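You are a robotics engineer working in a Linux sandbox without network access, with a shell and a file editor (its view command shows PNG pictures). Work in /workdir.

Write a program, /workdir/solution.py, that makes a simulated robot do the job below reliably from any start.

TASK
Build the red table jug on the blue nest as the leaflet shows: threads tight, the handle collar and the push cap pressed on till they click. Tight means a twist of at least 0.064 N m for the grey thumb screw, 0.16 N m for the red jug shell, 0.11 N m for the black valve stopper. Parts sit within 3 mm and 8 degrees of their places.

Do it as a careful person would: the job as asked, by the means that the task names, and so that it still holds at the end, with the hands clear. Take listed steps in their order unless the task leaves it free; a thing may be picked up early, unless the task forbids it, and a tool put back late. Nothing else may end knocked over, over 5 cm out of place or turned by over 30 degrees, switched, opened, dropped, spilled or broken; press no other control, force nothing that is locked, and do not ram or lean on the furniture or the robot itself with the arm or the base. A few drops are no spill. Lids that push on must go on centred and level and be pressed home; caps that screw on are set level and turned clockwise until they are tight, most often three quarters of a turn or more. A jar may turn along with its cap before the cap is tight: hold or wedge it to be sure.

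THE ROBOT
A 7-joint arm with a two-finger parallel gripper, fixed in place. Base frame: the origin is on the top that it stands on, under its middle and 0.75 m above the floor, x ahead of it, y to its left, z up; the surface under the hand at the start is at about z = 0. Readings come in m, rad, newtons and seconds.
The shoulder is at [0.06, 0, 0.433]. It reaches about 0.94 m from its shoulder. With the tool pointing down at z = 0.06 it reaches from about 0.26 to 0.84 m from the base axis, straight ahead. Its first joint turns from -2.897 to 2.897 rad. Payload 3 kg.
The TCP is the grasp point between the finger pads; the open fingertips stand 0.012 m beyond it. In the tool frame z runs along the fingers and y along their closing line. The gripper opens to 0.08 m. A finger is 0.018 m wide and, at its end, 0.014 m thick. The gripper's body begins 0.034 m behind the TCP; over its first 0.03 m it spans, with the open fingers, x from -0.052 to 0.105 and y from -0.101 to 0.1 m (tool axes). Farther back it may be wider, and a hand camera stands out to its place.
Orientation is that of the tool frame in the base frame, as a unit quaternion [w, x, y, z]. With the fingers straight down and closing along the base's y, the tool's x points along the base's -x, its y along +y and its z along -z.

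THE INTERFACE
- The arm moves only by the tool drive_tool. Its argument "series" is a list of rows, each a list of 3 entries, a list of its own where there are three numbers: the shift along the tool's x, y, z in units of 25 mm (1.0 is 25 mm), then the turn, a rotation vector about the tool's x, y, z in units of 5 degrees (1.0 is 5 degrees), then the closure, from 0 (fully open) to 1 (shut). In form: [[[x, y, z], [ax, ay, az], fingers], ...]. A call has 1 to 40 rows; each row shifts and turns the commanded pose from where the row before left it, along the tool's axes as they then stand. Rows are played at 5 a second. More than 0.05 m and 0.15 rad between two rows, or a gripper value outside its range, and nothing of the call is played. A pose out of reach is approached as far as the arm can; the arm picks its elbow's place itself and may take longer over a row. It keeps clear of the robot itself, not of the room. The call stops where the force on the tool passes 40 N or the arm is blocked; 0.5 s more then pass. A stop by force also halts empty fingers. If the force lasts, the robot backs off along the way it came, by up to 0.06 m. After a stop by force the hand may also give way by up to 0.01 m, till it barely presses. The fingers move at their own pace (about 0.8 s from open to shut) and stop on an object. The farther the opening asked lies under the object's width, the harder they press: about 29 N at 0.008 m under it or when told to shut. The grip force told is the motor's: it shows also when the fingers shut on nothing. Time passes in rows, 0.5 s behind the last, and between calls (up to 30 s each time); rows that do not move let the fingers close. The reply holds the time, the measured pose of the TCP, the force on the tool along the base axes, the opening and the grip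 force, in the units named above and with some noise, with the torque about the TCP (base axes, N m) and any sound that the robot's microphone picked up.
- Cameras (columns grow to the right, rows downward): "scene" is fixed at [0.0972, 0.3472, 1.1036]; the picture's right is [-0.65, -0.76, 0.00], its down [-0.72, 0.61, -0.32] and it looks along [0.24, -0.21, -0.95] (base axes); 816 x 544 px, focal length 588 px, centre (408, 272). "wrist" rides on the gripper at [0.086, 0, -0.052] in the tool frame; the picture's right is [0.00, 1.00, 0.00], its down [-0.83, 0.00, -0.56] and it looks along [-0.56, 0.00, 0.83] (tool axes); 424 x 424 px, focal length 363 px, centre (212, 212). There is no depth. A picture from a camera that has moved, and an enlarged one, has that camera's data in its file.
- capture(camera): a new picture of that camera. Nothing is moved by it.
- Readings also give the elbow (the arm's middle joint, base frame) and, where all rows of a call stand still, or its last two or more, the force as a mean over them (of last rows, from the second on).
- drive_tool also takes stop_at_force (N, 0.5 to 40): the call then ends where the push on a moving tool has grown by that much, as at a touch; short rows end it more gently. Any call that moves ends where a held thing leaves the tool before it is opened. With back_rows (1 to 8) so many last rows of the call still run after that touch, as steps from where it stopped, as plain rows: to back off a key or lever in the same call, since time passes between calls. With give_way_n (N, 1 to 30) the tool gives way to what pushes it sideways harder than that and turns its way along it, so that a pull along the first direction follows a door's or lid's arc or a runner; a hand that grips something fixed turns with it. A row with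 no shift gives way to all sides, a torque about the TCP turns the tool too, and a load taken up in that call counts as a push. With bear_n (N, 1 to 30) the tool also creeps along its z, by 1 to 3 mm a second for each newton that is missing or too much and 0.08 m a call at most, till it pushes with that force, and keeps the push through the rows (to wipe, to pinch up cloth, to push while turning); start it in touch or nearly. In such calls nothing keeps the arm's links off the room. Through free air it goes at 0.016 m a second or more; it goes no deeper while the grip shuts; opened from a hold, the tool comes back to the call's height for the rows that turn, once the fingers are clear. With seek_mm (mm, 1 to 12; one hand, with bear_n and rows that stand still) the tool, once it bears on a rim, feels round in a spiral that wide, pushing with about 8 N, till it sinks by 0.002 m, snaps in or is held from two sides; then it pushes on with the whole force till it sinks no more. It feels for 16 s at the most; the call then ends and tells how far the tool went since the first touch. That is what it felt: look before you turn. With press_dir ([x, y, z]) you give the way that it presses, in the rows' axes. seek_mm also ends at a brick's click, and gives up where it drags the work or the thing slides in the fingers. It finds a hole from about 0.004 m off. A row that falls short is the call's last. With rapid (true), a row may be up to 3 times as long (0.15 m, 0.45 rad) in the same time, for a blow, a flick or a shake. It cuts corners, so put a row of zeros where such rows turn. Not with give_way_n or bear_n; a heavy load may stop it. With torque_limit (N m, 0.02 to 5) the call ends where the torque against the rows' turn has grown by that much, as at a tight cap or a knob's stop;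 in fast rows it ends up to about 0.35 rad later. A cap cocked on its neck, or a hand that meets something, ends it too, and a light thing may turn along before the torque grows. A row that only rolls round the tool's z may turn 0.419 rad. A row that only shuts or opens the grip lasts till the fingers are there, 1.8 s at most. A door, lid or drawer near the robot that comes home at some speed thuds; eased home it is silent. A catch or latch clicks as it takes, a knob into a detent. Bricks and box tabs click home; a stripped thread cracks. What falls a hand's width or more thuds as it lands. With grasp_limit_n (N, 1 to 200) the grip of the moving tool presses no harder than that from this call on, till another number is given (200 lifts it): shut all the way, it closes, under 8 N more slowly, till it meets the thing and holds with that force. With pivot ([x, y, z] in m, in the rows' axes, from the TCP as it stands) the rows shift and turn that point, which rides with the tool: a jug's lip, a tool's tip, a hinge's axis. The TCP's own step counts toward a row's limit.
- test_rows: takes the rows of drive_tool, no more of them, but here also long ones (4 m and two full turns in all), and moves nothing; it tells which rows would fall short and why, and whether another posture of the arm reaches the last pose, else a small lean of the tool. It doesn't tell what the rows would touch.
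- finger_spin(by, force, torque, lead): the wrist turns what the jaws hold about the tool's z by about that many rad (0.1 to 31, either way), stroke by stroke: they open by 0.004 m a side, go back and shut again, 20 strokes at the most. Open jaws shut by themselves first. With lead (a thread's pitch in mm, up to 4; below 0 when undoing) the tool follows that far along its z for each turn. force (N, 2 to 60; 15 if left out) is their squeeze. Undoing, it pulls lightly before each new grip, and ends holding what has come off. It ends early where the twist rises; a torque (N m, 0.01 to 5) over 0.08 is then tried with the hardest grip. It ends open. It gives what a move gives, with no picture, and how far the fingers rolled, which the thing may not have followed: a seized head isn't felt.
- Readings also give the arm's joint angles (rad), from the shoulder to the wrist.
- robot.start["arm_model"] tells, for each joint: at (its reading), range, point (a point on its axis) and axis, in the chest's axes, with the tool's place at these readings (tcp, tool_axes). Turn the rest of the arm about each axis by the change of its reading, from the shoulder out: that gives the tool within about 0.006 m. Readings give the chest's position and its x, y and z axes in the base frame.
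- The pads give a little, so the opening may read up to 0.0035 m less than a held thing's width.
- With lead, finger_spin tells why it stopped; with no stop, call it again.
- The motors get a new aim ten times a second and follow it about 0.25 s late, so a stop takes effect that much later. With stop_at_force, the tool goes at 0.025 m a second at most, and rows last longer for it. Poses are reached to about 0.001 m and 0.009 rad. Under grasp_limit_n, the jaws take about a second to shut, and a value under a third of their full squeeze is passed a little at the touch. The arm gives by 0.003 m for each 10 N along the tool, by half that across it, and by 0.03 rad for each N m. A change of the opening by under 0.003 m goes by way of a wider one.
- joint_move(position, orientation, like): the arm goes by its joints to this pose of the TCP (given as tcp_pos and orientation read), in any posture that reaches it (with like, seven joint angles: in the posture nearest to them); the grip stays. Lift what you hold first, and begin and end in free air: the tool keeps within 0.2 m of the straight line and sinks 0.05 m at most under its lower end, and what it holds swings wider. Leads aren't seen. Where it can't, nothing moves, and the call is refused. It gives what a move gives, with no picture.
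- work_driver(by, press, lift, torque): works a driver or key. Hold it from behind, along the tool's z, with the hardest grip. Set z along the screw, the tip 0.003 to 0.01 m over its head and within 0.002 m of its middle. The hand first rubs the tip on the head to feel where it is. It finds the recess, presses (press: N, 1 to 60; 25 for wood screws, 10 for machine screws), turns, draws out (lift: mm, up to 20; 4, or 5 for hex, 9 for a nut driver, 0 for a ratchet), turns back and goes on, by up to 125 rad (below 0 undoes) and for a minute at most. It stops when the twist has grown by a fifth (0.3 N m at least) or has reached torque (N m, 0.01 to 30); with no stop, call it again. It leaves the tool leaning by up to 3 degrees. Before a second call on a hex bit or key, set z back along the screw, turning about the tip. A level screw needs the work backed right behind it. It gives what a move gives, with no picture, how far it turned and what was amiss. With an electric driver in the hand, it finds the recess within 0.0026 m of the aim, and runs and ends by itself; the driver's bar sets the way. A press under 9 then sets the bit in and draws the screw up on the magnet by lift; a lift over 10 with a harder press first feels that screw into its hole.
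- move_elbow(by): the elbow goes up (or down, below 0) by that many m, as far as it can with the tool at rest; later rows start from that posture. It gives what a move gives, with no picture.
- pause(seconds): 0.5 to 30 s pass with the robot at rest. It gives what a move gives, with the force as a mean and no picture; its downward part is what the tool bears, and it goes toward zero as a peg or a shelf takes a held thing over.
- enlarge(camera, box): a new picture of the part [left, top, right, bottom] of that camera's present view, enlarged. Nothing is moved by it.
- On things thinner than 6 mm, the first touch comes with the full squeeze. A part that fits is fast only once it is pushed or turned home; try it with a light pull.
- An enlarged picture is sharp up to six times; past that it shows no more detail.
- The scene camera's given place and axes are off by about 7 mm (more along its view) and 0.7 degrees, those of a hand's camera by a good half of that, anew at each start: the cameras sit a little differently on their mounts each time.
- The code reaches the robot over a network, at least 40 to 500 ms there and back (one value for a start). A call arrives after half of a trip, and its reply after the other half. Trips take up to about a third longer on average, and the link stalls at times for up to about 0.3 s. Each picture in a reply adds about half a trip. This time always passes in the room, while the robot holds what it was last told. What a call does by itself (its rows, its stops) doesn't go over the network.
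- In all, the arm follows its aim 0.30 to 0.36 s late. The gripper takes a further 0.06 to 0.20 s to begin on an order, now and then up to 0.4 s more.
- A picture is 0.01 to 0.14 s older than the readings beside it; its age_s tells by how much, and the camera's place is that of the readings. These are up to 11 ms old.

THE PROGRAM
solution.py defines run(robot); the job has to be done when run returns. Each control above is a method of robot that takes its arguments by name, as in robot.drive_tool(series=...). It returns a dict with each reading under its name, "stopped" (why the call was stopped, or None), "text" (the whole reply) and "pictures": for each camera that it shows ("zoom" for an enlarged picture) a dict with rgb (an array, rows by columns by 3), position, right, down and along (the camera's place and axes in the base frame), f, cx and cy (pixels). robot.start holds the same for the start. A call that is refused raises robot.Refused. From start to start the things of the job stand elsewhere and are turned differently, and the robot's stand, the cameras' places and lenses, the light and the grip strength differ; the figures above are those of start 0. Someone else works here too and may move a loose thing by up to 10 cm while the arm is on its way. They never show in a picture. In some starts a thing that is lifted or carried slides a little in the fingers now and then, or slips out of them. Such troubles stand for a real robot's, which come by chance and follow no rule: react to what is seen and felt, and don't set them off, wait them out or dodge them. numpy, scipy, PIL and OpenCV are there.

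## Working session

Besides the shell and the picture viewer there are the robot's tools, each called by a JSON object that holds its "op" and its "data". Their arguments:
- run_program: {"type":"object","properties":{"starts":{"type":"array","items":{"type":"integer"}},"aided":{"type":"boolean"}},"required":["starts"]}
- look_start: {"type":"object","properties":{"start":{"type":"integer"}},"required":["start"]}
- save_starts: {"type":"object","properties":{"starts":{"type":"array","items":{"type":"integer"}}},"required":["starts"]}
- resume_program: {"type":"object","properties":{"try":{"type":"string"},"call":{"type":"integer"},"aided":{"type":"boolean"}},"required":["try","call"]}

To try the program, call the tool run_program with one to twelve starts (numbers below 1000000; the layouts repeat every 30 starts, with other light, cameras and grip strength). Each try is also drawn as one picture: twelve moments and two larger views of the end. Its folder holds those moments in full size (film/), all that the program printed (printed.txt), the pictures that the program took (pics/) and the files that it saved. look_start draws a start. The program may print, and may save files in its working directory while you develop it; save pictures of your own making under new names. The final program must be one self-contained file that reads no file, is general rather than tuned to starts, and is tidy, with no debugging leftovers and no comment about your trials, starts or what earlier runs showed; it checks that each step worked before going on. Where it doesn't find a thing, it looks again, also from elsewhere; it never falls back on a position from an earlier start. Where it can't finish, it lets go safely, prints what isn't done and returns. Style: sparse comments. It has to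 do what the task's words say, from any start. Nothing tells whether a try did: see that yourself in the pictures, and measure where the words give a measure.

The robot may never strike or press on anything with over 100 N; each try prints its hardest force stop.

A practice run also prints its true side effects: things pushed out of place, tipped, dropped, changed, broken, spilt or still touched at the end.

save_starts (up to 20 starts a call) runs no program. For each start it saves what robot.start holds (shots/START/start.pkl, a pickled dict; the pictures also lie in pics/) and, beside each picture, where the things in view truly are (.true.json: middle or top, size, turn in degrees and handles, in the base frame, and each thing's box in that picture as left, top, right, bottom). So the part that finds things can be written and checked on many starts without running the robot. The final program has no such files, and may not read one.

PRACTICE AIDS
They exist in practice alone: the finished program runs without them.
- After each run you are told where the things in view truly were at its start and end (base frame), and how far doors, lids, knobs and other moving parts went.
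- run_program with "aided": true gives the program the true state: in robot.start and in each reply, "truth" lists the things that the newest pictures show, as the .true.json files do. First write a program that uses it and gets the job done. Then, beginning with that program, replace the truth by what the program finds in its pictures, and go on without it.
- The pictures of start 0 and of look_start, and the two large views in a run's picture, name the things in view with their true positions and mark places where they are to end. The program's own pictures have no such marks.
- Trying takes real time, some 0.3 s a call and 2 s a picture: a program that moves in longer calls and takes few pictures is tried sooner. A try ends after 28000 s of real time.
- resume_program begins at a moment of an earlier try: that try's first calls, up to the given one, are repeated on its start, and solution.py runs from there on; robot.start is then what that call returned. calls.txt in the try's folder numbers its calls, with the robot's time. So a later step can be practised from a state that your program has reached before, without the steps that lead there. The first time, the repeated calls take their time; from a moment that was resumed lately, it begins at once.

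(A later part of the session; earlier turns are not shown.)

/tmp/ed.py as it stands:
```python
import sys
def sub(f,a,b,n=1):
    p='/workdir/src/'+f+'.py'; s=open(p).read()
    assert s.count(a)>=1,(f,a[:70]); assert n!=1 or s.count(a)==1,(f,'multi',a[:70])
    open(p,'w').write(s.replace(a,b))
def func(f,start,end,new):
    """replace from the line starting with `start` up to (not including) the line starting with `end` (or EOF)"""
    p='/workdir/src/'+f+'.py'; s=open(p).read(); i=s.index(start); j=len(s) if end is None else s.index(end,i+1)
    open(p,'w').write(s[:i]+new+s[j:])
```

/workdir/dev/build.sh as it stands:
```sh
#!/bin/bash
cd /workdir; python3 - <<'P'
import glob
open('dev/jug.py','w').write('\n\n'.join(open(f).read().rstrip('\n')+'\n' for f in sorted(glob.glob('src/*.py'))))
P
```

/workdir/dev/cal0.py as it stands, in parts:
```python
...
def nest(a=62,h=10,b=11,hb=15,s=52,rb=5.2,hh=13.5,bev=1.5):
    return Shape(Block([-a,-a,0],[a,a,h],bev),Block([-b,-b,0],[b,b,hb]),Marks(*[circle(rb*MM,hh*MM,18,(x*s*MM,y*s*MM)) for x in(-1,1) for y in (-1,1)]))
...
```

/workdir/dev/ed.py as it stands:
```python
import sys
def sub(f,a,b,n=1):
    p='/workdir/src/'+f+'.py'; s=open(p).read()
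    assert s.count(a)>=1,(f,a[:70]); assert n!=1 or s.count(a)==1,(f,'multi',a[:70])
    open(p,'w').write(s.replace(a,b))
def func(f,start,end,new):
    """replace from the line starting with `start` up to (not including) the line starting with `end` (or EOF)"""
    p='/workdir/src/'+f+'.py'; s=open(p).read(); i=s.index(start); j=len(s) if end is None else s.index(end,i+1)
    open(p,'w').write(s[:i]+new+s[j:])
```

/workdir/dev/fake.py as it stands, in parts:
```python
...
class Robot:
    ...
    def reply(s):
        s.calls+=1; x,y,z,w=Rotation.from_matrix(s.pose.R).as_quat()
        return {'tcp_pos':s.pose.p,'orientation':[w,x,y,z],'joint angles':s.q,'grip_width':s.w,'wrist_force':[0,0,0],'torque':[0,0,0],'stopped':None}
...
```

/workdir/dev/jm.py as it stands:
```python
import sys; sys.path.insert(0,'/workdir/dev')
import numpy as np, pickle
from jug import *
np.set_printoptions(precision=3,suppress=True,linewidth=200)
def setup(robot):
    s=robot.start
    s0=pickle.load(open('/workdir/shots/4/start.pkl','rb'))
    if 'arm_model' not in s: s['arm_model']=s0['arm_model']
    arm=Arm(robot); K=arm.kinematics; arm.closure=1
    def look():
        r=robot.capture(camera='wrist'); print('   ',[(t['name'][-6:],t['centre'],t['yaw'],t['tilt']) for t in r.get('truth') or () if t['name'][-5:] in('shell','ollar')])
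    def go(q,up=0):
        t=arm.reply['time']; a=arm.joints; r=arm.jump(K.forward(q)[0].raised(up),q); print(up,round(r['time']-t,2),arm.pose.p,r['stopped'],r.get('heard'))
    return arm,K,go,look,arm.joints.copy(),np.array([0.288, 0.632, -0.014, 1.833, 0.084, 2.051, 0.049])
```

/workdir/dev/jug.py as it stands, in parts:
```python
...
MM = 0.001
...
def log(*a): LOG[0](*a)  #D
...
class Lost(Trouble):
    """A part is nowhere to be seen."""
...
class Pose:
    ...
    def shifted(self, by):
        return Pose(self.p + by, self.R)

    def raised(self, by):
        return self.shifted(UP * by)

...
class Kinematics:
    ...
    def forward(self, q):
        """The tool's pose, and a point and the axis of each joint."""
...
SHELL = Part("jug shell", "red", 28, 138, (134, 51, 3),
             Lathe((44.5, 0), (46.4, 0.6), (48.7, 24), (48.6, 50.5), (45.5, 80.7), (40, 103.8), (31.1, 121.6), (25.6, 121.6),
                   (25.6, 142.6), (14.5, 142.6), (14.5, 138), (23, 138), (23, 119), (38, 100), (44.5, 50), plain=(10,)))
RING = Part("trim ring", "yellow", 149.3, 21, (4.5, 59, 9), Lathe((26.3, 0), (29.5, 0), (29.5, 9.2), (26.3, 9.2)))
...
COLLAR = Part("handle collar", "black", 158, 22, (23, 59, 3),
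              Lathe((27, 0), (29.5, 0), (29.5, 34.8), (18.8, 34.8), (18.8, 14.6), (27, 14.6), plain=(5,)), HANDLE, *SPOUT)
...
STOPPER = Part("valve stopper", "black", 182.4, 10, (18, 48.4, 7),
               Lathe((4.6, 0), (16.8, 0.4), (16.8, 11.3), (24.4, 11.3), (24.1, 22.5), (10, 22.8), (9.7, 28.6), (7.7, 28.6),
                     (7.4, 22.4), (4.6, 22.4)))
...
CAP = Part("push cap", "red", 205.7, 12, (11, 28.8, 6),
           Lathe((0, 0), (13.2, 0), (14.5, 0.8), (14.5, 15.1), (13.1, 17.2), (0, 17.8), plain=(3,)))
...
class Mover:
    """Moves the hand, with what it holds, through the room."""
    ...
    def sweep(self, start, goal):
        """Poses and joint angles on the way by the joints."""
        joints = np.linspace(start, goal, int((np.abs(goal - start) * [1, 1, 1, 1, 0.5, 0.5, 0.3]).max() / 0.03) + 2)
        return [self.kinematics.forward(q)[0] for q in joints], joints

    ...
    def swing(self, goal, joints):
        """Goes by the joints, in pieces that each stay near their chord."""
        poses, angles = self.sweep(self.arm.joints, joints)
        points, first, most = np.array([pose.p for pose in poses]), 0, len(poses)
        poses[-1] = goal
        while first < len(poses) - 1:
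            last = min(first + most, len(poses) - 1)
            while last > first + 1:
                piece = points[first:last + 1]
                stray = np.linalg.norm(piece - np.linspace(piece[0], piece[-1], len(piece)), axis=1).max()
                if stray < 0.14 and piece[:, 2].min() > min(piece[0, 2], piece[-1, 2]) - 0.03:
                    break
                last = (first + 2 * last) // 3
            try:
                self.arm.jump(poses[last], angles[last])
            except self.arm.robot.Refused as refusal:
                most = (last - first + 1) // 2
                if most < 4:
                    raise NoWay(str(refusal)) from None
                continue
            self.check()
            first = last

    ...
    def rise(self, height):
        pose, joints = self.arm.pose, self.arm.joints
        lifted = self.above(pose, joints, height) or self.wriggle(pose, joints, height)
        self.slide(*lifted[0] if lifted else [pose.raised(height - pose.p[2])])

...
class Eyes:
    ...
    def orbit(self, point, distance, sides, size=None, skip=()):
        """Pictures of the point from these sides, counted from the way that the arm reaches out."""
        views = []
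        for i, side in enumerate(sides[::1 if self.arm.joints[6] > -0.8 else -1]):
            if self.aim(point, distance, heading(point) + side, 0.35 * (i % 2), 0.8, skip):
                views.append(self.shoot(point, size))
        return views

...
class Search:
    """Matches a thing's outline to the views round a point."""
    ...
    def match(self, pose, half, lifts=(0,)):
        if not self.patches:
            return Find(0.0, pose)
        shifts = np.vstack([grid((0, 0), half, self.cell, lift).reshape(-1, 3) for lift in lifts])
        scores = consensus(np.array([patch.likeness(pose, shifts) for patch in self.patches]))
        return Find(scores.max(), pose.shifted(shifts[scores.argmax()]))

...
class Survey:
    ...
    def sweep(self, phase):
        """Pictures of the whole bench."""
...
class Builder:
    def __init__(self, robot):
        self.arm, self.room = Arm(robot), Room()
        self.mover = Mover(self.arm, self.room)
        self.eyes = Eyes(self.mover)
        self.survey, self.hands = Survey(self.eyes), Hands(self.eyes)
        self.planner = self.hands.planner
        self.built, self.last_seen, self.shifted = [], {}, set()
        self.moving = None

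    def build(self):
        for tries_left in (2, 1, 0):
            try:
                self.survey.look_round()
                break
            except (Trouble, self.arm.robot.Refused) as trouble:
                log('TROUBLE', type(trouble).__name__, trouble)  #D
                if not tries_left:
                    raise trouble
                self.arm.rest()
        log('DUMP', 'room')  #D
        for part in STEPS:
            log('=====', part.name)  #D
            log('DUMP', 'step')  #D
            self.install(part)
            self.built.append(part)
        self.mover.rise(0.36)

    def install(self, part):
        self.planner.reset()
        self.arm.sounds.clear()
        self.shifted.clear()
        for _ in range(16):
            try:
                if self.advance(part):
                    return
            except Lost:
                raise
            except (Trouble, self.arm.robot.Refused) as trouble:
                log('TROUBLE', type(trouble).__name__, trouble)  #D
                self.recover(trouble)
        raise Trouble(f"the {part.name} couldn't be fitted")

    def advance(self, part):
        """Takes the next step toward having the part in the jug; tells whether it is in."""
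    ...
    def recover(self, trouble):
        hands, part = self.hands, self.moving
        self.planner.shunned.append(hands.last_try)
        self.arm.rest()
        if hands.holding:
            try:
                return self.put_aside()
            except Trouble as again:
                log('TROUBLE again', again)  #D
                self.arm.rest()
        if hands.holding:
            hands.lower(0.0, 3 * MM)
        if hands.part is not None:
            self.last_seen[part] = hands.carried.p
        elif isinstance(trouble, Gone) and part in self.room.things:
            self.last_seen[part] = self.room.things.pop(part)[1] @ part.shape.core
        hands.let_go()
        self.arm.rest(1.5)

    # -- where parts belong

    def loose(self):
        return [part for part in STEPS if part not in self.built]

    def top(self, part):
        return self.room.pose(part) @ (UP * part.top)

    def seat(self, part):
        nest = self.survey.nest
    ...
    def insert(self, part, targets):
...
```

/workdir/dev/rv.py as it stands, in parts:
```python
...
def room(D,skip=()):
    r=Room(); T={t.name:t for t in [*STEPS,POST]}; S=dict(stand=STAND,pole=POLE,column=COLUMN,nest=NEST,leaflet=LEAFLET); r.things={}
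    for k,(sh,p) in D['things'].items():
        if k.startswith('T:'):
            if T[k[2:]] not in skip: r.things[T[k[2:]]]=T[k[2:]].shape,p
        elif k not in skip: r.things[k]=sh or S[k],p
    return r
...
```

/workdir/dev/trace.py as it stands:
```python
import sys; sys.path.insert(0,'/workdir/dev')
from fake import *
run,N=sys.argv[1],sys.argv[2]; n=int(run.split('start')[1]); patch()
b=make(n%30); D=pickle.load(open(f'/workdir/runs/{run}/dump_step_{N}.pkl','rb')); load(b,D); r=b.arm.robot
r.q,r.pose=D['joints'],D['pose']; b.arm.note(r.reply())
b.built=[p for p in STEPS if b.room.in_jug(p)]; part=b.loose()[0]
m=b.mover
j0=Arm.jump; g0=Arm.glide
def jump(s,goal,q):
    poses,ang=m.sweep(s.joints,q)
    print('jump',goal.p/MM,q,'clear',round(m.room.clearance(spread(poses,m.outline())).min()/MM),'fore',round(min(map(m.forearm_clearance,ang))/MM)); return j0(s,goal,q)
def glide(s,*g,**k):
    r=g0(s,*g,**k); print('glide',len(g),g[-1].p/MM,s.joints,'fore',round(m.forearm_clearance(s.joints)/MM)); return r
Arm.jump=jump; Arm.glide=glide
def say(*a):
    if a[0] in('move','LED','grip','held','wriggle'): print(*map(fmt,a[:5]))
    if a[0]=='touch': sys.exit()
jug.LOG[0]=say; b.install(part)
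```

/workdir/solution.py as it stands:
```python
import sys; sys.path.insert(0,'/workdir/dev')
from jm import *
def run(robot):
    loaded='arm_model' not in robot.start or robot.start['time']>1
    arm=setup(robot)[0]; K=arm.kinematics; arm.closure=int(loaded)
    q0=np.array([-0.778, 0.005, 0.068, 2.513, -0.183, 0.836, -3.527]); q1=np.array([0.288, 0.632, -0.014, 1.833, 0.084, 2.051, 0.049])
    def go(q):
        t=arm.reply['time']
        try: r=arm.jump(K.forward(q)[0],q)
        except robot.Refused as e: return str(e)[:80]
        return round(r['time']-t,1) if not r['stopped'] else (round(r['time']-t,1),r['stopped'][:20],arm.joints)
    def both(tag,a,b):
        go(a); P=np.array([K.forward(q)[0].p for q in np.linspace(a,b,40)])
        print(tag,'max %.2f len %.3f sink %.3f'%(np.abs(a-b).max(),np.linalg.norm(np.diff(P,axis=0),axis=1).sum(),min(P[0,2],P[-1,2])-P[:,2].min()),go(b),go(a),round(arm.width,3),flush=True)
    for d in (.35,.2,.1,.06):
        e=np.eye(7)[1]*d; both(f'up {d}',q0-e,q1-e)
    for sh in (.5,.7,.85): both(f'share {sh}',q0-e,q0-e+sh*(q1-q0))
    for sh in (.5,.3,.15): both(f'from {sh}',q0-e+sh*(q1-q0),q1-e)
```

{"op": "run_program", "data": {"starts": [244], "aided": true}}

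```text
start 244: the program ran to its end; ended at 121 s after 30 calls; force stops 0; side effects: none; picture: runs/048_start244/film.png
truly, at the start (base frame, m): black jug foot middle [0.428, 0.323, 0.013], turned -155.0 degrees; brown rubber cushion middle [0.523, 0.399, 0.01], turned 42.0 degrees; wide glass liner middle [0.568, 0.117, 0.056], turned 50.0 degrees; white neck gasket middle [0.36, 0.231, 0.006], turned -130.0 degrees; gold trim ring middle [0.284, 0.032, 0.005], turned -97.0 degrees; steel tea strainer middle [0.285, -0.104, 0.023], turned -11.0 degrees; yellow valve pin middle [0.483, 0.154, 0.015], turned -32.0 degrees; grey thumb screw middle [0.65, 0.383, 0.013], turned -41.0 degrees; red jug shell middle [0.706, 0.223, 0.072], turned 139.0 degrees; black handle collar middle [0.331, -0.297, 0.025], turned 79.0 degrees; black valve stopper middle [0.506, 0.009, 0.014], turned -173.0 degrees; red push cap middle [0.299, 0.204, 0.009], turned -57.0 degrees
truly, at the end (base frame, m): black jug foot middle [0.428, 0.323, 0.013], turned -155.0 degrees; brown rubber cushion middle [0.523, 0.399, 0.01], turned 42.0 degrees; wide glass liner middle [0.568, 0.117, 0.056], turned 50.0 degrees; white neck gasket middle [0.36, 0.231, 0.006], turned -130.0 degrees; gold trim ring middle [0.284, 0.032, 0.005], turned -97.0 degrees; steel tea strainer middle [0.285, -0.104, 0.023], turned -11.0 degrees; yellow valve pin middle [0.483, 0.154, 0.015], turned -32.0 degrees; grey thumb screw middle [0.65, 0.383, 0.013], turned -41.0 degrees; red jug shell middle [0.706, 0.223, 0.072], turned 139.0 degrees; black handle collar middle [0.331, -0.297, 0.025], turned 79.0 degrees; black valve stopper middle [0.506, 0.009, 0.014], turned -173.0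 degrees; red push cap middle [0.299, 0.204, 0.009], turned -57.0 degrees; jug leaflet middle [0.702, -0.063, 0.133], turned -137.0 degrees; red buffer middle [0.11, -0.272, 0.011], turned -135.0 degrees; red buffer middle [0.057, -0.219, 0.011], turned -135.0 degrees; silver core plate middle [0.102, -0.414, 0.008], turned -135.0 degrees
up 0.35 max 3.58 len 0.467 sink 0.015 5.8 5.9 0.08
up 0.2 max 3.58 len 0.456 sink 0.018 5.8 5.9 0.08
up 0.1 max 3.58 len 0.443 sink 0.020 5.9 5.9 0.08
up 0.06 max 3.58 len 0.437 sink 0.020 5.8 5.9 0.08
share 0.5 max 1.79 len 0.216 sink 0.000 3.4 3.5 0.08
share 0.7 max 2.50 len 0.304 sink 0.003 4.4 4.4 0.08
share 0.85 max 3.04 len 0.371 sink 0.010 5.2 5.1 0.08
from 0.5 max 1.79 len 0.221 sink 0.000 3.5 3.5 0.08
from 0.3 max 2.50 len 0.309 sink 0.004 4.4 4.4 0.08
from 0.15 max 3.04 len 0.373 sink 0.011 5.2 5.1 0.08
```

```bash
cd /workdir; cp dev/tidy_040.py solution.py; ls runs/045_start244/film runs/044_start244/film; tail -12 runs/045_start244/calls.txt
```

```text
runs/044_start244/film:
00_1012s.png
01_1012s.png
02_1012s.png
03_1012s.png
04_1012s.png
05_1012s.png
06_1029s.png
07_1029s.png
08_1029s.png
09_1029s.png
10_1029s.png
11_1029s.png

runs/045_start244/film:
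00_1012s.png
01_1012s.png
02_1012s.png
03_1012s.png
04_1012s.png
05_1012s.png
06_1047s.png
07_1047s.png
08_1047s.png
09_1047s.png
10_1047s.png
11_1047s.png
659 1014.5 s drive_tool
660 1015.7 s joint_move
661 1022.1 s joint_move
662 1022.3 s capture
663 1023.7 s joint_move
664 1030.1 s joint_move
665 1031.3 s joint_move
666 1037.8 s joint_move
667 1038.0 s capture
668 1039.5 s joint_move
669 1045.8 s joint_move
670 1047.1 s joint_move
```

View /workdir/runs/045_start244/film.png

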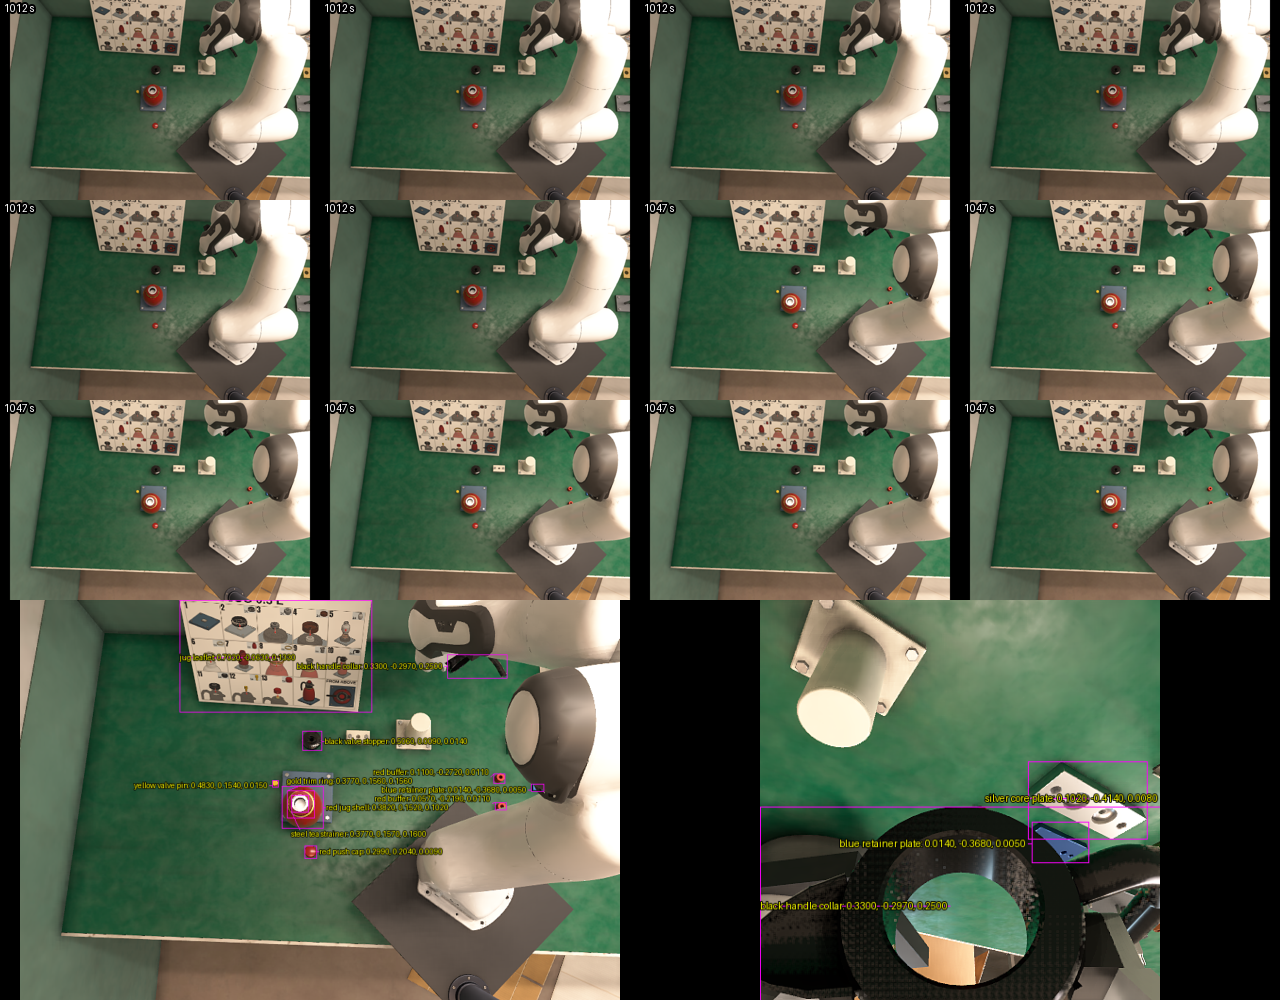

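```bash
cd /workdir
cat > solution.py <<'EOF'
import sys; sys.path.insert(0,'/workdir/dev')
from jm import *
def run(robot):
    arm,K,go,look,q0,q1=setup(robot)
    for up,shares in ((-.011,(.2,.4,.6,.8,1)),(-.011,(.25,.5,.75,1)),(-.02,(.25,.5,.75,1)),(-.011,(.5,1))):
        print(up,shares); ts=[]
        for sh in (0,)+shares:
            q=q0+sh*(q1-q0); t=arm.reply['time']; r=arm.jump(K.forward(q)[0].raised(up),q); ts.append((round(r['time']-t,1),r.get('heard')))
        print(ts); look()
        for sh in (1,.6,.3,0):
            q=q0+sh*(q1-q0); arm.jump(K.forward(q)[0].raised(.05),q)
EOF
```

```text
(no output)
```

{"op": "resume_program", "data": {"try": "041_start244", "call": 659, "aided": true}}

```text
start 244: the program ran to its end; ended at 1093 s after 39 calls; force stops 0; side effects: none; picture: runs/049_start244/film.png
truly, at the start (base frame, m): black jug foot middle [0.428, 0.323, 0.013], turned -155.0 degrees; brown rubber cushion middle [0.523, 0.399, 0.01], turned 42.0 degrees; wide glass liner middle [0.568, 0.117, 0.056], turned 50.0 degrees; white neck gasket middle [0.36, 0.231, 0.006], turned -130.0 degrees; gold trim ring middle [0.284, 0.032, 0.005], turned -97.0 degrees; steel tea strainer middle [0.285, -0.104, 0.023], turned -11.0 degrees; yellow valve pin middle [0.483, 0.154, 0.015], turned -32.0 degrees; grey thumb screw middle [0.65, 0.383, 0.013], turned -41.0 degrees; red jug shell middle [0.706, 0.223, 0.072], turned 139.0 degrees; black handle collar middle [0.331, -0.297, 0.025], turned 79.0 degrees; black valve stopper middle [0.506, 0.009, 0.014], turned -173.0 degrees; red push cap middle [0.299, 0.204, 0.009], turned -57.0 degrees
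truly, at the end (base frame, m): gold trim ring middle [0.406, 0.117, 0.154], turned -96.0 degrees; steel tea strainer middle [0.406, 0.117, 0.158], turned 19.0 degrees; yellow valve pin middle [0.483, 0.154, 0.015], turned -32.0 degrees; red jug shell middle [0.407, 0.117, 0.1], turned 13.0 degrees; black handle collar middle [0.42, -0.359, 0.024], turned -118.0 degrees; black valve stopper middle [0.506, 0.009, 0.014], turned -173.0 degrees; red push cap middle [0.299, 0.204, 0.009], turned -57.0 degrees; red buffer middle [0.11, -0.272, 0.011], turned -135.0 degrees; silver core plate middle [0.102, -0.414, 0.008], turned -135.0 degrees; red buffer middle [0.057, -0.219, 0.011], turned -135.0 degrees
-0.011 (0.2, 0.4, 0.6, 0.8, 1)
[(1.2, None), (2.0, None), (2.0, None), (2.1, None), (2.0, None), (2.0, None)]
    [(' shell', [0.407, 0.117, 0.1], 13.0, 0), ('collar', [0.396, 0.133, 0.221], -60.0, 1)]
-0.011 (0.25, 0.5, 0.75, 1)
[(1.3, None), (2.2, None), (2.3, None), (2.3, None), (2.3, None)]
    [(' shell', [0.407, 0.117, 0.1], 13.0, 0), ('collar', [0.42, -0.359, 0.024], -118.0, 90)]
-0.02 (0.25, 0.5, 0.75, 1)
[(1.4, None), (2.2, None), (2.3, None), (2.2, None), (2.3, None)]
    [(' shell', [0.407, 0.117, 0.1], 13.0, 0), ('collar', [0.42, -0.359, 0.024], -118.0, 90)]
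-0.011 (0.5, 1)
[(1.4, None), (3.4, None), (3.6, None)]
    [(' shell', [0.407, 0.117, 0.1], 13.0, 0), ('collar', [0.42, -0.359, 0.024], -118.0, 90)]
```

```bash
cd /workdir; cp dev/tidy_040.py solution.py; cat src/f_eyes.py src/g_find.py; sed -n '/def close_views/,$p' src/h_survey.py
```

```text
# ---------------------------------------------------------------- looking

def grid(centre, half, cell, height):
    steps = np.arange(-round(half / cell), round(half / cell) + 1) * cell
    x, y = np.meshgrid(centre[0] + steps, centre[1] + steps, indexing="ij")
    return np.stack([x, y, np.full_like(x, height)], -1)


def disc(outer, cell, inner=-1.0):
    radii = np.linalg.norm(grid((0, 0), outer, cell, 0), axis=-1)
    kernel = ((radii <= outer) & (radii > inner)).astype(np.float32)
    return kernel / kernel.sum()


def smeared(image, kernel):
    return cv2.filter2D(image.astype(np.float32), -1, kernel, borderType=cv2.BORDER_CONSTANT)


def peak(scores):
    return np.unravel_index(np.argmax(scores), scores.shape)


class Eyes:
    def __init__(self, mover):
        self.mover, self.arm, self.robot = mover, mover.arm, mover.arm.robot
        self.lens = View(self.robot.start["pictures"]["wrist"])
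        self.correction, self.tint = Pose(), None

    def scene(self):
        return View(self.robot.capture(camera="scene")["pictures"]["scene"])

    def shoot(self, point=None, size=None):
        """A picture from the hand, enlarged to a field of this size round the point."""
        camera, limit = self.arm.pose @ MOUNT @ self.correction, self.lens.size.min()
        half = np.inf if size is None else self.lens.focal * size / 2 / np.linalg.norm(point - camera.p)
        if half < 0.45 * limit:
            middle = np.clip(self.lens.project(point, camera), half, limit - half)
            picture = self.robot.enlarge(camera="wrist", box=np.r_[middle - half, middle + half].tolist())["pictures"]["zoom"]
        else:
            picture = self.robot.capture(camera="wrist")["pictures"]["wrist"]
        view = View(picture, self.correction, self.arm.width)
        view.hand = self.arm.pose.shifted(self.arm.bias)
        if self.tint is not None:
            view.balance[:2] = self.tint
        return view

    def orbit(self, point, distance, sides, size=None, skip=()):
        """Pictures of the point from these sides, counted from the way that the arm reaches out."""
        views = []
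        for i, side in enumerate(sides[::1 if self.arm.joints[6] > -0.8 else -1]):
            if self.aim(point, distance, heading(point) + side, 0.35 * (i % 2), 0.8, skip):
                views.append(self.shoot(point, size))
        return views

    def aim(self, point, distance, yaw=None, lean=0.0, stray=np.pi, skip=()):
        """Moves the camera to see the point, from as near the given side and slant as is free."""
        mover, present = self.mover, heading(-self.arm.pose.R[:, 0])
        wishes = [(abs(swing) * (0.3 if yaw is None else 1) + 2 * abs(slant - lean) + 5 * extra, swing, slant, extra)
                  for swing in np.arange(-7, 9) * TAU / 16 if abs(swing) <= stray
                  for slant in lean + np.array([0, -0.2, 0.2, -0.4, 0.4, -0.6]) if -0.45 < slant < 0.65
                  for extra in (0, 0.06, 0.14)]
        outline, tries = mover.outline(), 0
        for _, swing, slant, extra in sorted(wishes):
            axes = pointing((present if yaw is None else yaw) + swing, slant)
            pose = Pose(point - axes @ (MOUNT @ [0, 0, distance + extra]), axes)
            sight = np.linspace(pose @ MOUNT.p, point + 0.03 * unit(pose @ MOUNT.p - point), 40)
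            free = mover.room.clearance(pose @ outline) > 20 * MM and mover.room.distance(sight, skip).min() > 0
            joints = mover.posture(pose) if free and tries < 8 else None
            if joints is not None:
                tries += 1
                with contextlib.suppress(NoWay):
                    mover.travel(pose, joints, thorough=tries in (3, 8))
                    return True
        return False


# ---------------------------------------------------------------- the nest and the camera's mount

def spot_nest(views):
    """The likeliest place of the nest, and how much of it looks blue."""
    cell = 5 * MM
    points = grid((0.3, 0), 0.7, cell, 12 * MM)
    points[np.linalg.norm(points, axis=-1) > 0.8] = 0
    blue = np.max([view.plan("blue", points)[0] for view in views], 0)
    scores = smeared(blue, disc(0.065, cell)) - smeared(blue, disc(0.14, cell, 0.1))
    return points[peak(scores)] * [1, 1, 0], scores.max()


def match_nest(views, near):
    """The nest's pose in each view, at the heading that suits them all, and how well it matches."""
    points, field = grid(near, 0.135, 1.5 * MM, 14 * MM), grid((0, 0), 0.09, 1.5 * MM, 16.3 * MM)
    plans = [view.plan("blue", points)[0].astype(np.float32) for view in views]
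    found = []
    for yaw in np.radians(np.arange(0, 90, 2)):
        local = field @ yawed(yaw)
        square = np.abs(local[..., :2]).max(-1)
        others = (np.linalg.norm(local[..., None, :] - BOLTS, axis=-1).min(-1) < 4.5 * MM, square < 10 * MM,
                  np.abs(square - 0.074) < 7 * MM)
        plate = (square < 63 * MM) & ~others[0] & ~others[1]
        pattern = plate / plate.sum() - sum(weight * area / area.sum() for weight, area in zip((0.25, 0.25, 0.5), others))
        tables = [cv2.matchTemplate(plan, pattern.astype(np.float32), cv2.TM_CCORR) for plan in plans]
        found.append([(Pose(points[60:, 60:][peak(table)] * [1, 1, 0], yawed(yaw)), table.max()) for table in tables])
    return max(found, key=lambda matches: sum(score for _, score in matches))


def calibrate(views, nest, correction, matches=()):
    """Finds the nest's pose and the camera's true seat on the hand together."""
    def place(values, view):
        return (Pose(nest.p + values[:3], nest.R @ yawed(values[3])),
                view.given @ correction @ Pose(values[4:7], turn(values[7:])))

    def misses(values):
        rows = [values / prior]
        for view, match in matches:
            pose, camera = place(values, view)
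            match = match @ Pose(R=yawed(np.pi / 2 * np.round(heading(match.R.T @ nest.R[:, 0]) / (np.pi / 2))))
            rows.append((view.project(pose @ BOLTS, camera) - view.project(match @ BOLTS)).ravel())
        return np.concatenate(rows)

    prior = np.array([0.01, 0.01, 0.1 * MM, 0.03] + [0.005] * 3 + [0.01] * 3)
    rough = optimize.least_squares(misses, np.zeros(10), loss="soft_l1", x_scale=prior).x
    values, score = fit(views, NEST, lambda v, view: place(rough + v, view), prior, 3 * MM, rounds=3)
    pose, camera = place(rough + values, views[0])
    return Pose(pose.p * [1, 1, 0], pose.R), views[0].given.inverse() @ camera, score


def reading_bias(views):
    """How far the arm's readings lie beside the places that its camera is told."""
    gaps = np.concatenate([view.hand.p - view.given @ MOUNT.inverse().p for view in views])
    terms = np.vstack([np.c_[np.eye(3)[:, :2], view.hand.R] for view in views])
    return np.r_[optimize.least_squares(lambda x: (terms @ x - gaps / MM), np.zeros(5), loss="soft_l1", f_scale=0.2).x[:2] * MM, 0]
# ---------------------------------------------------------------- finding things

class Patch:
    """One colour's fit round a point of a view, scaled to cells of a given size."""

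    def __init__(self, view, thing, point, half, cell):
        self.view, self.shape, self.glossy = view, thing.shape, thing.colour == "steel"
        self.origin, self.scale, self.count = view.project(point), view.grain(point) / cell, int(half / cell)
        pixels = self.origin + grid((0, 0), self.count, 1, 0)[..., 1::-1] / self.scale
        self.fit = view.colour(thing.colour, pixels).astype(np.float32)
        self.clear = cv2.blur(view.shows(pixels).astype(np.float32), (int(1.3 * self.shape.span / cell),) * 2)

    def cells(self, points):
        return (self.view.project(points) - self.origin) * self.scale + self.count

    def stamp(self, pose):
        """Weights that are positive on the shape's picture and negative round it."""
        points, normals = self.shape.surface
        cells = self.cells(pose @ points) - self.cells(pose @ self.shape.core)
        half = int(np.abs(cells).max()) + 6
        columns, rows = np.rint(cells + half).astype(int).T
        whole, body = np.zeros((2, 2 * half + 1, 2 * half + 1), np.uint8)
        whole[rows, columns] = 1
        shown = slice(None)
        if self.glossy:
            sight, normals = unit(self.view.camera.p - pose.p), normals @ pose.R.T
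            shown = (normals @ sight > 0) & (2 * (normals @ sight) * normals[:, 2] > sight[2])
        body[rows[shown], columns[shown]] = 1
        whole, body = (cv2.morphologyEx(mask, cv2.MORPH_CLOSE, np.ones((3, 3))) for mask in (whole, body))
        halo = cv2.dilate(whole, np.ones((9, 9))) - cv2.dilate(whole, np.ones((2, 2)))
        return (body / max(body.sum(), 1) - halo / halo.sum()).astype(np.float32)

    def likeness(self, pose, shifts):
        """How well the shape matches at each shift from the pose; NaN where it is out of view."""
        cells = self.cells(pose @ self.shape.core + shifts)[None]
        scores = cv2.filter2D(self.fit, -1, self.stamp(pose), borderType=cv2.BORDER_CONSTANT)
        return np.where(sample(self.clear, cells)[0] > 0.85, sample(scores, cells)[0], np.nan)


def consensus(scores):
    """The mean over the views that see a place, without the worst of them, which may be blocked."""
    ranked, count = -np.sort(-scores, 0), np.isfinite(scores).sum(0)
    used = np.minimum(count, np.maximum(np.ceil(0.7 * count), 2))
    taken = np.arange(len(scores)).reshape(-1, *[1] * count.ndim) < used
    return np.where(taken, ranked, 0).sum(0) / (used + 0.4)


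def showing(views, point, most=7):
    """The views that show the point best."""
    views = [view for view in views if view.shows(view.project(point))]
    return sorted(views, key=lambda view: view.grain(point) * (1 + np.abs(view.project(point) / view.size - 0.5).max()))[:most]


def blobs(views, thing, places, upright):
    """The places of a grid that show most of the thing's colour, the best first."""
    cell, points = np.linalg.norm(places[1, 0] - places[0, 0]), thing.shape.surface[0]
    if upright:
        height, radii = thing.mark, np.linalg.norm(points[np.abs(points[:, 2] - thing.mark) < 3 * MM, :2], axis=1)
        inner, outer = radii.min() * (thing in (RING, GASKET)) - cell / 2, radii.max()
    else:
        inner, outer = -1, thing.shape.high[1]
        height = min(outer, thing.shape.high[2] / 2 + 0.01)
    plans = [view.plan(thing.colour, places + UP * height) for view in views]
    plan = consensus(np.array([np.where(seen, fit, np.nan) for fit, seen in plans], np.float32))
    scores = smeared(plan, disc(outer, cell, inner)) - 0.7 * smeared(plan, disc(outer + 0.016, cell, outer + 0.005))
    tops = (scores == ndimage.maximum_filter(scores, int(2 * min(outer, 0.03) / cell) + 3)) & (scores > 0.04)
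    return places[tops][np.argsort(-scores[tops])]


@dataclass
class Find:
    score: float
    pose: Pose


def best(finds):
    return max(finds, key=lambda find: find.score, default=Find(0.0, None))


def leading(finds, count, apart=0.0):
    """The best finds, each turned against those before it by at least an angle."""
    kept = []
    for find in sorted(finds, key=lambda find: -find.score):
        if len(kept) < count and all(find.pose.gap(other.pose)[1] >= apart for other in kept):
            kept.append(find)
    return kept


class Search:
    """Matches a thing's outline to the views round a point."""

    def __init__(self, views, thing, point, half):
        self.shape, self.point, self.half = thing.shape, point, half
        self.cell = max(self.shape.span / 26, 1.4 * MM)
        reach = np.linalg.norm(self.shape.skin - self.shape.core, axis=1).max()
        self.patches = [Patch(view, thing, point, 1.2 * (half + reach) + 0.015, self.cell) for view in showing(views, point)]

    def match(self, pose, half, lifts=(0,)):
        if not self.patches:
            return Find(0.0, pose)
        shifts = np.vstack([grid((0, 0), half, self.cell, lift).reshape(-1, 3) for lift in lifts])
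        scores = consensus(np.array([patch.likeness(pose, shifts) for patch in self.patches]))
        return Find(scores.max(), pose.shifted(shifts[scores.argmax()]))

    def lying(self, axes, lifts=(0,)):
        return self.match(self.shape.resting(axes, self.point), self.half, lifts)

    def climb(self, find, *steps):
        """Turns and shifts the match as long as that betters it."""
        for step in steps:
            for _ in range(5):
                core = find.pose @ self.shape.core
                poses = [Pose(core, turn(step * axis) @ find.pose.R) @ Pose(-self.shape.core) for axis in np.r_[np.eye(3), -np.eye(3)]]
                poses = [pose.raised(max(-(pose @ self.shape.skin)[:, 2].min(), 0)) for pose in poses]
                found = best(self.match(pose, 3 * self.cell, np.arange(-1, 3) * self.cell) for pose in poses)
                if found.score <= find.score:
                    break
                find = found
        return find

    def any_way(self, rests):
        """The best matches for lying in one of these ways at any heading, also on top of something."""
        finds = [self.lying(yawed(yaw) @ axes, (0, 0.006, 0.012, 0.02)) for axes in rests
                 for yaw in ([0] if self.shape.round and abs(axes[2, 2]) > 0.99 else np.arange(20) * TAU / 20)]
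        finds = leading(finds, 4, 0.6)
        return finds if self.shape.round else leading([self.climb(find, 0.2, 0.1) for find in finds], 2, 0.3)


def confirm(views, thing, find, play, room):
    """Fits a find's edges, and adds the share of them that is seen to its score."""
    views, pose = showing(views, find.pose @ thing.shape.core, 5), find.pose
    if not views:
        return Find(0.0, pose)
    for widening in (2.5 if thing.colour == "steel" else 1, 1):
        pose, score = refit(views, thing.shape, pose, play * np.repeat([widening, 1], 3), screens=room.near(pose.p, thing))
    return Find(find.score + score, pose)
    def close_views(self, thing, pose):
        return self.eyes.orbit(pose @ thing.shape.core, 0.3, (-1.3, 0.1, 1.5, 2.9), max(0.11, 3.4 * thing.shape.span), (thing, "clutter"))

    def hunt(self, part, finds):
        """Goes to look closely at the likeliest finds; tells whether the part was found."""
        tried = []
        for find in leading(finds, 5):
            spot = find.pose @ part.shape.core * [1, 1, 0]
            log('hunt', part.name, find.score, spot / MM)  #D
            if all(np.linalg.norm(spot - other) > part.shape.span / 2 for other in tried):
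                tried.append(spot)
                if self.accept(part, self.examine(part, self.close_views(part, find.pose), spot)):
                    return True
        return False

    def examine(self, part, views, spot):
        """The best pose for the part in close views of a spot."""
        found = best(self.fallen(part, views, [spot]))
        if part is not COLLAR:
            search = Search(views, part, spot + part.shape.core[2] * UP, 0.02)
            upright = confirm(views, part, search.lying(np.eye(3)), self.STANDING, self.room)
            log('examine', part.name, found.score, found.pose and found.pose.R[2], upright.score)  #D
            if upright.score > max(found.score - 0.1, self.SURE):
                return upright
        if found.score < self.SURE + 0.15:
            sides = [0.0] if part.shape.round else np.arange(8) * TAU / 8
            leaning = [turn([0, tilt, 0]) @ yawed(side) for tilt in (0.65, 1.3, 1.9, 2.5) for side in sides]
            found = best([found, *self.fallen(part, views, [spot], leaning)])
        return found

    def relocate(self, part, near):
        """Finds a part that was moved or dropped near a point, or else anywhere on the bench."""
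        self.room.things.pop(part, None)
        self.mover.rise(0.21)
        self.room.floor = 0.15
        try:
            for attempt in range(3):
                if attempt == 0 and near is not None:
                    views = self.eyes.orbit(near * [1, 1, 0], 0.4, (-1.0, 0.3, 1.6, 2.9), skip=list(self.room.things))
                    places = self.places(near, 0.2)
                else:
                    views, places = self.sweep(attempt), self.places()
                standing = self.standing(part, views, places) if views and part is not COLLAR else []
                if views and self.hunt(part, standing + self.fallen(part, views, self.spots(part, views, places))):
                    return
        finally:
            self.room.floor = 0.0
        raise Lost(f"the {part.name} wasn't found")

    def map_clutter(self):
        """Whatever else covers the mat: small things count as low, large ones and unseen ground as tall."""
        cell = 3 * MM
        ground = Ground(self.views, self.nest, cell, self.room)
        within = ((ground.points[..., :2] > self.low + 0.012) & (ground.points[..., :2] < self.high + [1, -0.012])).all(-1)
        taken = ndimage.binary_opening((ground.count > 0) & (ground.mat < 0.4) & within, np.ones((3, 3)))
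        unseen = (ground.count == 0) & within
        unseen[unseen] = self.room.distance(self.nest @ ground.points[unseen], ("walls",), 0.1) > 0.06
        tall = cv2.morphologyEx(np.uint8(taken | unseen), cv2.MORPH_OPEN, np.uint8(disc(0.045, cell) > 0)) > 0
        for name, cells, height in (("clutter", taken & (ground.count > 1), 0.024), ("tall", tall, 0.27)):
            if cells.any():
                self.room.things[name] = Shape(Heap(cells, cell, height)), self.nest
        self.ground = ground  #D
```

```bash
cd /workdir; cat > /tmp/e4.py <<'EOF'
import sys; sys.path.insert(0,'/workdir/dev')
from ed import *
sub('e_plan','''        """Goes by the joints, in pieces that each stay near their chord."""
        poses, angles = self.sweep(self.arm.joints, joints)
        points, first, most = np.array([pose.p for pose in poses]), 0, len(poses)
''','''        """Goes by the joints, in pieces that each stay near their chord; with a load in short ones, as it may swing wide in long ones."""
        poses, angles = self.sweep(self.arm.joints, joints)
        points, first, most = np.array([pose.p for pose in poses]), 0, 7 if len(self.load) else len(poses)
''')
sub('k_build','''        self.shifted.clear()
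        for _ in range(16):
            try:
                if self.advance(part):
                    return
''','''        self.shifted.clear()
        for _ in range(16):
            try:
                if self.upset:
                    self.confirm_jug()
                if self.advance(part):
                    return
''')
sub('k_build','''        self.moving = None

    def build(self):''','''        self.moving, self.upset = None, False

    def build(self):''')
sub('k_build','''        hands, part = self.hands, self.moving
        self.planner.shunned''','''        hands, part, self.upset = self.hands, self.moving, SHELL in self.built
        self.planner.shunned''')
sub('k_build','''    # -- where parts belong
''','''    def confirm_jug(self):
        """Makes sure after a mishap that the jug still stands on the nest."""
        pose = self.room.pose(SHELL)
        core = pose @ SHELL.shape.core
        self.mover.rise(0.25)
        views = self.eyes.orbit(core, 0.42, (-0.6, 0.5, 1.6), skip=list(self.room.things))
        log('JUG', len(views), Search(views, SHELL, core, 0.01).match(pose, 5 * MM).score)  #D
        if len(views) > 1 and Search(views, SHELL, core, 0.01).match(pose, 5 * MM).score < 0.15:
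            raise Lost("the jug has been knocked off its nest")
        self.upset = False

    # -- where parts belong
''')
sub('k_build','''            log('DUMP', 'step')  #D
''','''            log('DUMP', 'step')  #D
            self.upset = part in (RING, COLLAR, STOPPER, CAP)  #D
''')
EOF
python3 /tmp/e4.py; bash dev/build.sh; grep -n "=====\|move " runs/041_start253/log.txt | sed -n 17,26p | cut -c1-160; grep -n -B6 "TROUBLE" runs/041_start253/log.txt | cut -c1-200; grep -h "LED" runs/041*/log.txt | cut -d' ' -f3- | tr '\n' ';'; grep -h forearm runs/041*/log.txt | cut -d' ' -f4- | cut -c1-190 | head -30
```

```text
206:959 #554 ===== handle collar
207:959 #554 move handle collar park slant 0.12 0.14 spot [0. 0. 5.] 6.00 0.00
214:1030 #587 move handle collar park slant 0.12 0.14 spot [0. 0. 5.] 6.00 0.00
221:1102 #620 move handle collar park slant 0.08 0.09 spot [-56.     0.    24.25] 6.00 0.00
239:1174 #657 move handle collar rest_on_neck slant 0.22 1.57 spot [ 0.  0. 12.] 6.00 0.00
256:1250 #696 move handle collar insert slant 0.01 0.00 spot [ 0.  0. 23.] 6.00 0.00
279:1326 #739 ===== valve stopper
280:1326 #739 move valve stopper insert slant 0.00 0.00 spot [ 0.  0. 18.] 6.00 0.00
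305:1497 #845 ===== valve pin
306:1497 #845 move valve pin insert slant 0.59 0.59 spot [ 0.   0.  26.5] 6.00 0.00
205-959 #554 inspect tea strainer [205.81 469.21 136.07] top [205.53 469.49 181.57] 0.50 -89.98 [0.77]
206-959 #554 ===== handle collar
207-959 #554 move handle collar park slant 0.12 0.14 spot [0. 0. 5.] 6.00 0.00
208-978 #558    true [381. 107.  24.] 104.00 91 [-25.  74.] tcp [397.8 122.2  87.9]
209-978 #558 sight handle collar [0.8  0.04 0.42] [397.48 127.75  29.53] 0.59 0.00
210-981 #559    stop stopped in row 1: the force on the tool changed by as much as was asked; the commanded pose now lies on the ro [-0.50 0.40 -0.70]
211:981 #559 TROUBLE Gone the hand met something at the handle collar
212-1007 #575 hunt handle collar 1.22 [409.89 113.67   0.  ]
213-1030 #587 accept handle collar 1.24 [396.52 127.9   29.28] [ 0.29  0.96 -0.01]
214-1030 #587 move handle collar park slant 0.12 0.14 spot [0. 0. 5.] 6.00 0.00
215-1051 #591    true [381. 107.  24.] 104.00 91 [-25.  74.] tcp [398.7 122.   87.9]
216-1051 #591 sight handle collar [-2.29 -0.89 -0.79] [394.23 127.01  28.49] 0.57 0.00
217-1053 #592    stop stopped in row 1: the force on the tool changed by as much as was asked; the commanded pose now lies on the ro [0.00 -2.50 -1.00]
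218:1053 #592 TROUBLE Gone the hand met something at the handle collar
LED 2 of 22;LED 0 of 13;LED 0 of 15;[[0.71 0.57 0.   1.41 0.06 1.24 0.6 ] 31.90] [[ 0.73  0.57 -0.03  1.41  0.08  1.24  0.6 ] 31.65] [[ 0.73  0.58 -0.03  1.4   0.08  1.26  0.59] 29.94]
[[ 0.8   0.52  0.    1.49 -0.05  1.22 -0.5 ] 43.72] [[ 0.77  0.52  0.04  1.49 -0.07  1.22 -0.48] 43.57] [[ 0.77  0.52  0.04  1.49 -0.08  1.22 -0.48] 43.08]
[[-0.51  0.09  0.    2.49 -0.07  0.91 -0.1 ] 29.29] [[-0.47  0.09 -0.03  2.49 -0.06  0.91 -0.1 ] 30.27] [[-0.47  0.09 -0.04  2.48 -0.06  0.92 -0.11] 28.72]
[[ 0.58  0.42 -0.12  2.89  0.75  0.28 -0.39] 43.24] [[ 0.23  0.4   0.07  2.93  0.27  0.2  -0.06] 43.24] [[ 0.27  0.4   0.06  2.92  0.34  0.21 -0.12] 43.14]
[[ 1.41  0.92 -0.62  2.86  0.6   0.25 -1.13] 16.78] [[ 1.02  0.71 -0.69  2.85 -0.74  0.28 -0.19] 16.78] [[ 0.63  0.57 -0.44  2.79 -1.15  0.5   0.09] 16.81]
[[-0.53  0.44 -0.03  2.59  0.35  0.5  -0.34] 13.40] [[-0.7   0.44  0.1   2.6   0.21  0.48 -0.24] 13.40] [[-0.58  0.44  0.    2.59  0.31  0.49 -0.32] 14.38]
[[-0.77 -0.64 -0.02  2.77 -0.19  1.27 -0.54] 41.84] [[-0.74 -0.65 -0.04  2.77 -0.2   1.27 -0.53] 39.96] [[-0.74 -0.65 -0.04  2.77 -0.2   1.28 -0.53] 40.30]
[[0.71 0.79 0.   1.04 0.06 1.39 0.6 ] 32.85] [[ 0.73  0.8  -0.03  1.03  0.08  1.4   0.59] 31.76] [[ 0.73  0.79 -0.03  1.04  0.08  1.4   0.59] 32.68]
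[[ 0.8   0.72  0.    1.16 -0.05  1.35 -0.5 ] 43.82] [[ 0.77  0.72  0.04  1.15 -0.08  1.35 -0.49] 43.15] [[ 0.78  0.73  0.04  1.15 -0.07  1.36 -0.48] 42.41]
[[-1.04  0.72  0.38  2.47 -0.65 -0.2  -0.55] 50.00] [[-1.1   0.85  0.73  2.33  1.05 -0.22 -2.12] -0.78] [[-1.    0.78  0.38  2.44 -0.49 -0.22 -0.7 ] 50.00]
[[-0.51  0.03  0.    2.48  0.11  0.77  0.43] 23.69] [[-0.48  0.03 -0.02  2.48  0.11  0.76  0.44] 24.40] [[-0.48  0.03 -0.02  2.48  0.11  0.77  0.43] 23.54]
[[-0.58  0.67  0.    2.4  -0.04 -0.12 -0.01] 33.30] [[-0.59  0.67  0.01  2.4  -0.02 -0.12 -0.04] 33.30] [[-0.58  0.67  0.01  2.4  -0.02 -0.12 -0.04] 33.28]
[[0.48 0.95 0.02 0.69 0.14 1.76 0.55] 29.25] [[0.48 0.97 0.02 0.66 0.14 1.77 0.55] 27.80] [[0.47 0.97 0.02 0.66 0.14 1.77 0.55] 28.23]
[[ 0.74  0.7   0.    1.12 -0.13  1.59 -0.43] 30.02] [[ 0.71  0.7   0.04  1.11 -0.16  1.6  -0.42] 29.04] [[ 0.71  0.7   0.04  1.11 -0.16  1.6  -0.42] 28.99]
[[-0.16  0.64  0.07  2.34 -0.27  0.17 -2.89] 49.28] [[-0.12  0.64  0.05  2.35 -0.18  0.16 -2.96] 43.96] [[-0.15  0.64  0.07  2.34 -0.25  0.16 -2.9 ] 46.22]
[[-0.82  0.52  0.06  2.42 -0.15  0.2  -3.33] 42.66] [[-0.77  0.52  0.02  2.43 -0.05  0.2  -3.4 ] 42.66] [[-0.82  0.52  0.06  2.43 -0.14  0.2  -3.33] 43.30]
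[[ 0.08  0.46  0.05  2.82  0.23  0.25 -0.02] 44.55] [[ 0.06  0.46  0.06  2.82  0.21  0.25 -0.01] 44.55] [[0.04 0.46 0.08 2.82 0.18 0.25 0.01] 44.81]
[[-1.13  0.73  0.26  2.79  1.74  1.2  -0.52] -7.32] [[-1.13  0.73  0.26  2.79  1.74  1.2  -0.52] -7.32] [[-1.3   0.77  0.37  2.79  1.69  1.09 -0.54] -8.14]
[[ 0.26  0.73 -0.02  1.07 -0.12  1.6  -0.48] 25.91] [[ 0.28  0.73 -0.05  1.07 -0.11  1.61 -0.48] 25.84] [[ 0.28  0.72 -0.05  1.09 -0.11  1.59 -0.48] 27.48]
[[0.5  0.41 0.01 1.59 0.15 1.4  0.5 ] 24.85] [[0.49 0.41 0.03 1.59 0.14 1.4  0.51] 25.25] [[0.49 0.41 0.03 1.6  0.14 1.39 0.5 ] 26.63]
[[ 0.8   0.33  0.    1.7  -0.13  1.38 -0.4 ] 25.51] [[ 0.78  0.33  0.03  1.71 -0.14  1.38 -0.39] 26.98] [[ 0.78  0.33  0.03  1.71 -0.14  1.38 -0.39] 25.89]
[[ 1.51 -0.27  0.23  2.62  0.09  0.79  1.91] 29.52] [[ 1.49 -0.27  0.25  2.62  0.09  0.79  1.91] 29.09] [[ 1.49 -0.27  0.25  2.62  0.09  0.79  1.91] 29.04]
[[1.51 0.54 0.   1.46 0.07 1.22 0.64] 31.26] [[ 1.53  0.55 -0.02  1.45  0.08  1.23  0.63] 29.34] [[ 1.53  0.55 -0.02  1.45  0.08  1.23  0.63] 29.66]
[[ 1.61  0.49  0.    1.53 -0.05  1.21 -0.47] 43.42] [[ 1.59  0.5   0.02  1.52 -0.06  1.21 -0.47] 42.72] [[ 1.59  0.49  0.02  1.53 -0.06  1.21 -0.47] 43.59]
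[[ 1.79 -0.49  0.    2.64 -0.1   1.27 -0.31] 6.27] [[ 1.81 -0.48 -0.02  2.64 -0.12  1.27 -0.3 ] 7.97] [[ 1.81 -0.48 -0.02  2.63 -0.11  1.27 -0.3 ] 8.79]
[[ 1.62  0.53  0.03  2.8   0.08 -0.18  0.87] 25.37] [[ 1.63  0.53  0.    2.8  -0.   -0.18  0.94] 27.79] [[ 1.64  0.53 -0.02  2.8  -0.06 -0.18  0.98] 30.68]
[[ 0.08  0.42 -0.13  2.66  1.2   0.29  0.98] 35.33] [[ 0.08  0.42 -0.13  2.66  1.2   0.29  0.98] 35.33] [[ 0.13  0.43 -0.17  2.66  1.21  0.3   0.98] 35.33]
[[-0.37 -0.75  0.    2.83  0.13  1.34  0.4 ] 26.66] [[-0.37 -0.75 -0.01  2.83  0.13  1.33  0.41] 27.71] [[-0.36 -0.74 -0.01  2.82  0.12  1.34  0.4 ] 29.82]
[[-1.09 -0.78 -0.02  2.85 -0.21  1.31 -0.6 ] 29.59] [[-1.06 -0.78 -0.05  2.85 -0.23  1.32 -0.58] 23.96] [[-1.06 -0.77 -0.05  2.85 -0.23  1.32 -0.58] 26.01]
[[-0.82 -0.75 -0.02  2.87  0.04  1.11 -2.64] 11.71] [[-0.77 -0.75 -0.07  2.87 -0.    1.11 -2.61] 9.11] [[-0.77 -0.76 -0.07  2.87 -0.    1.11 -2.61] 7.69]
```

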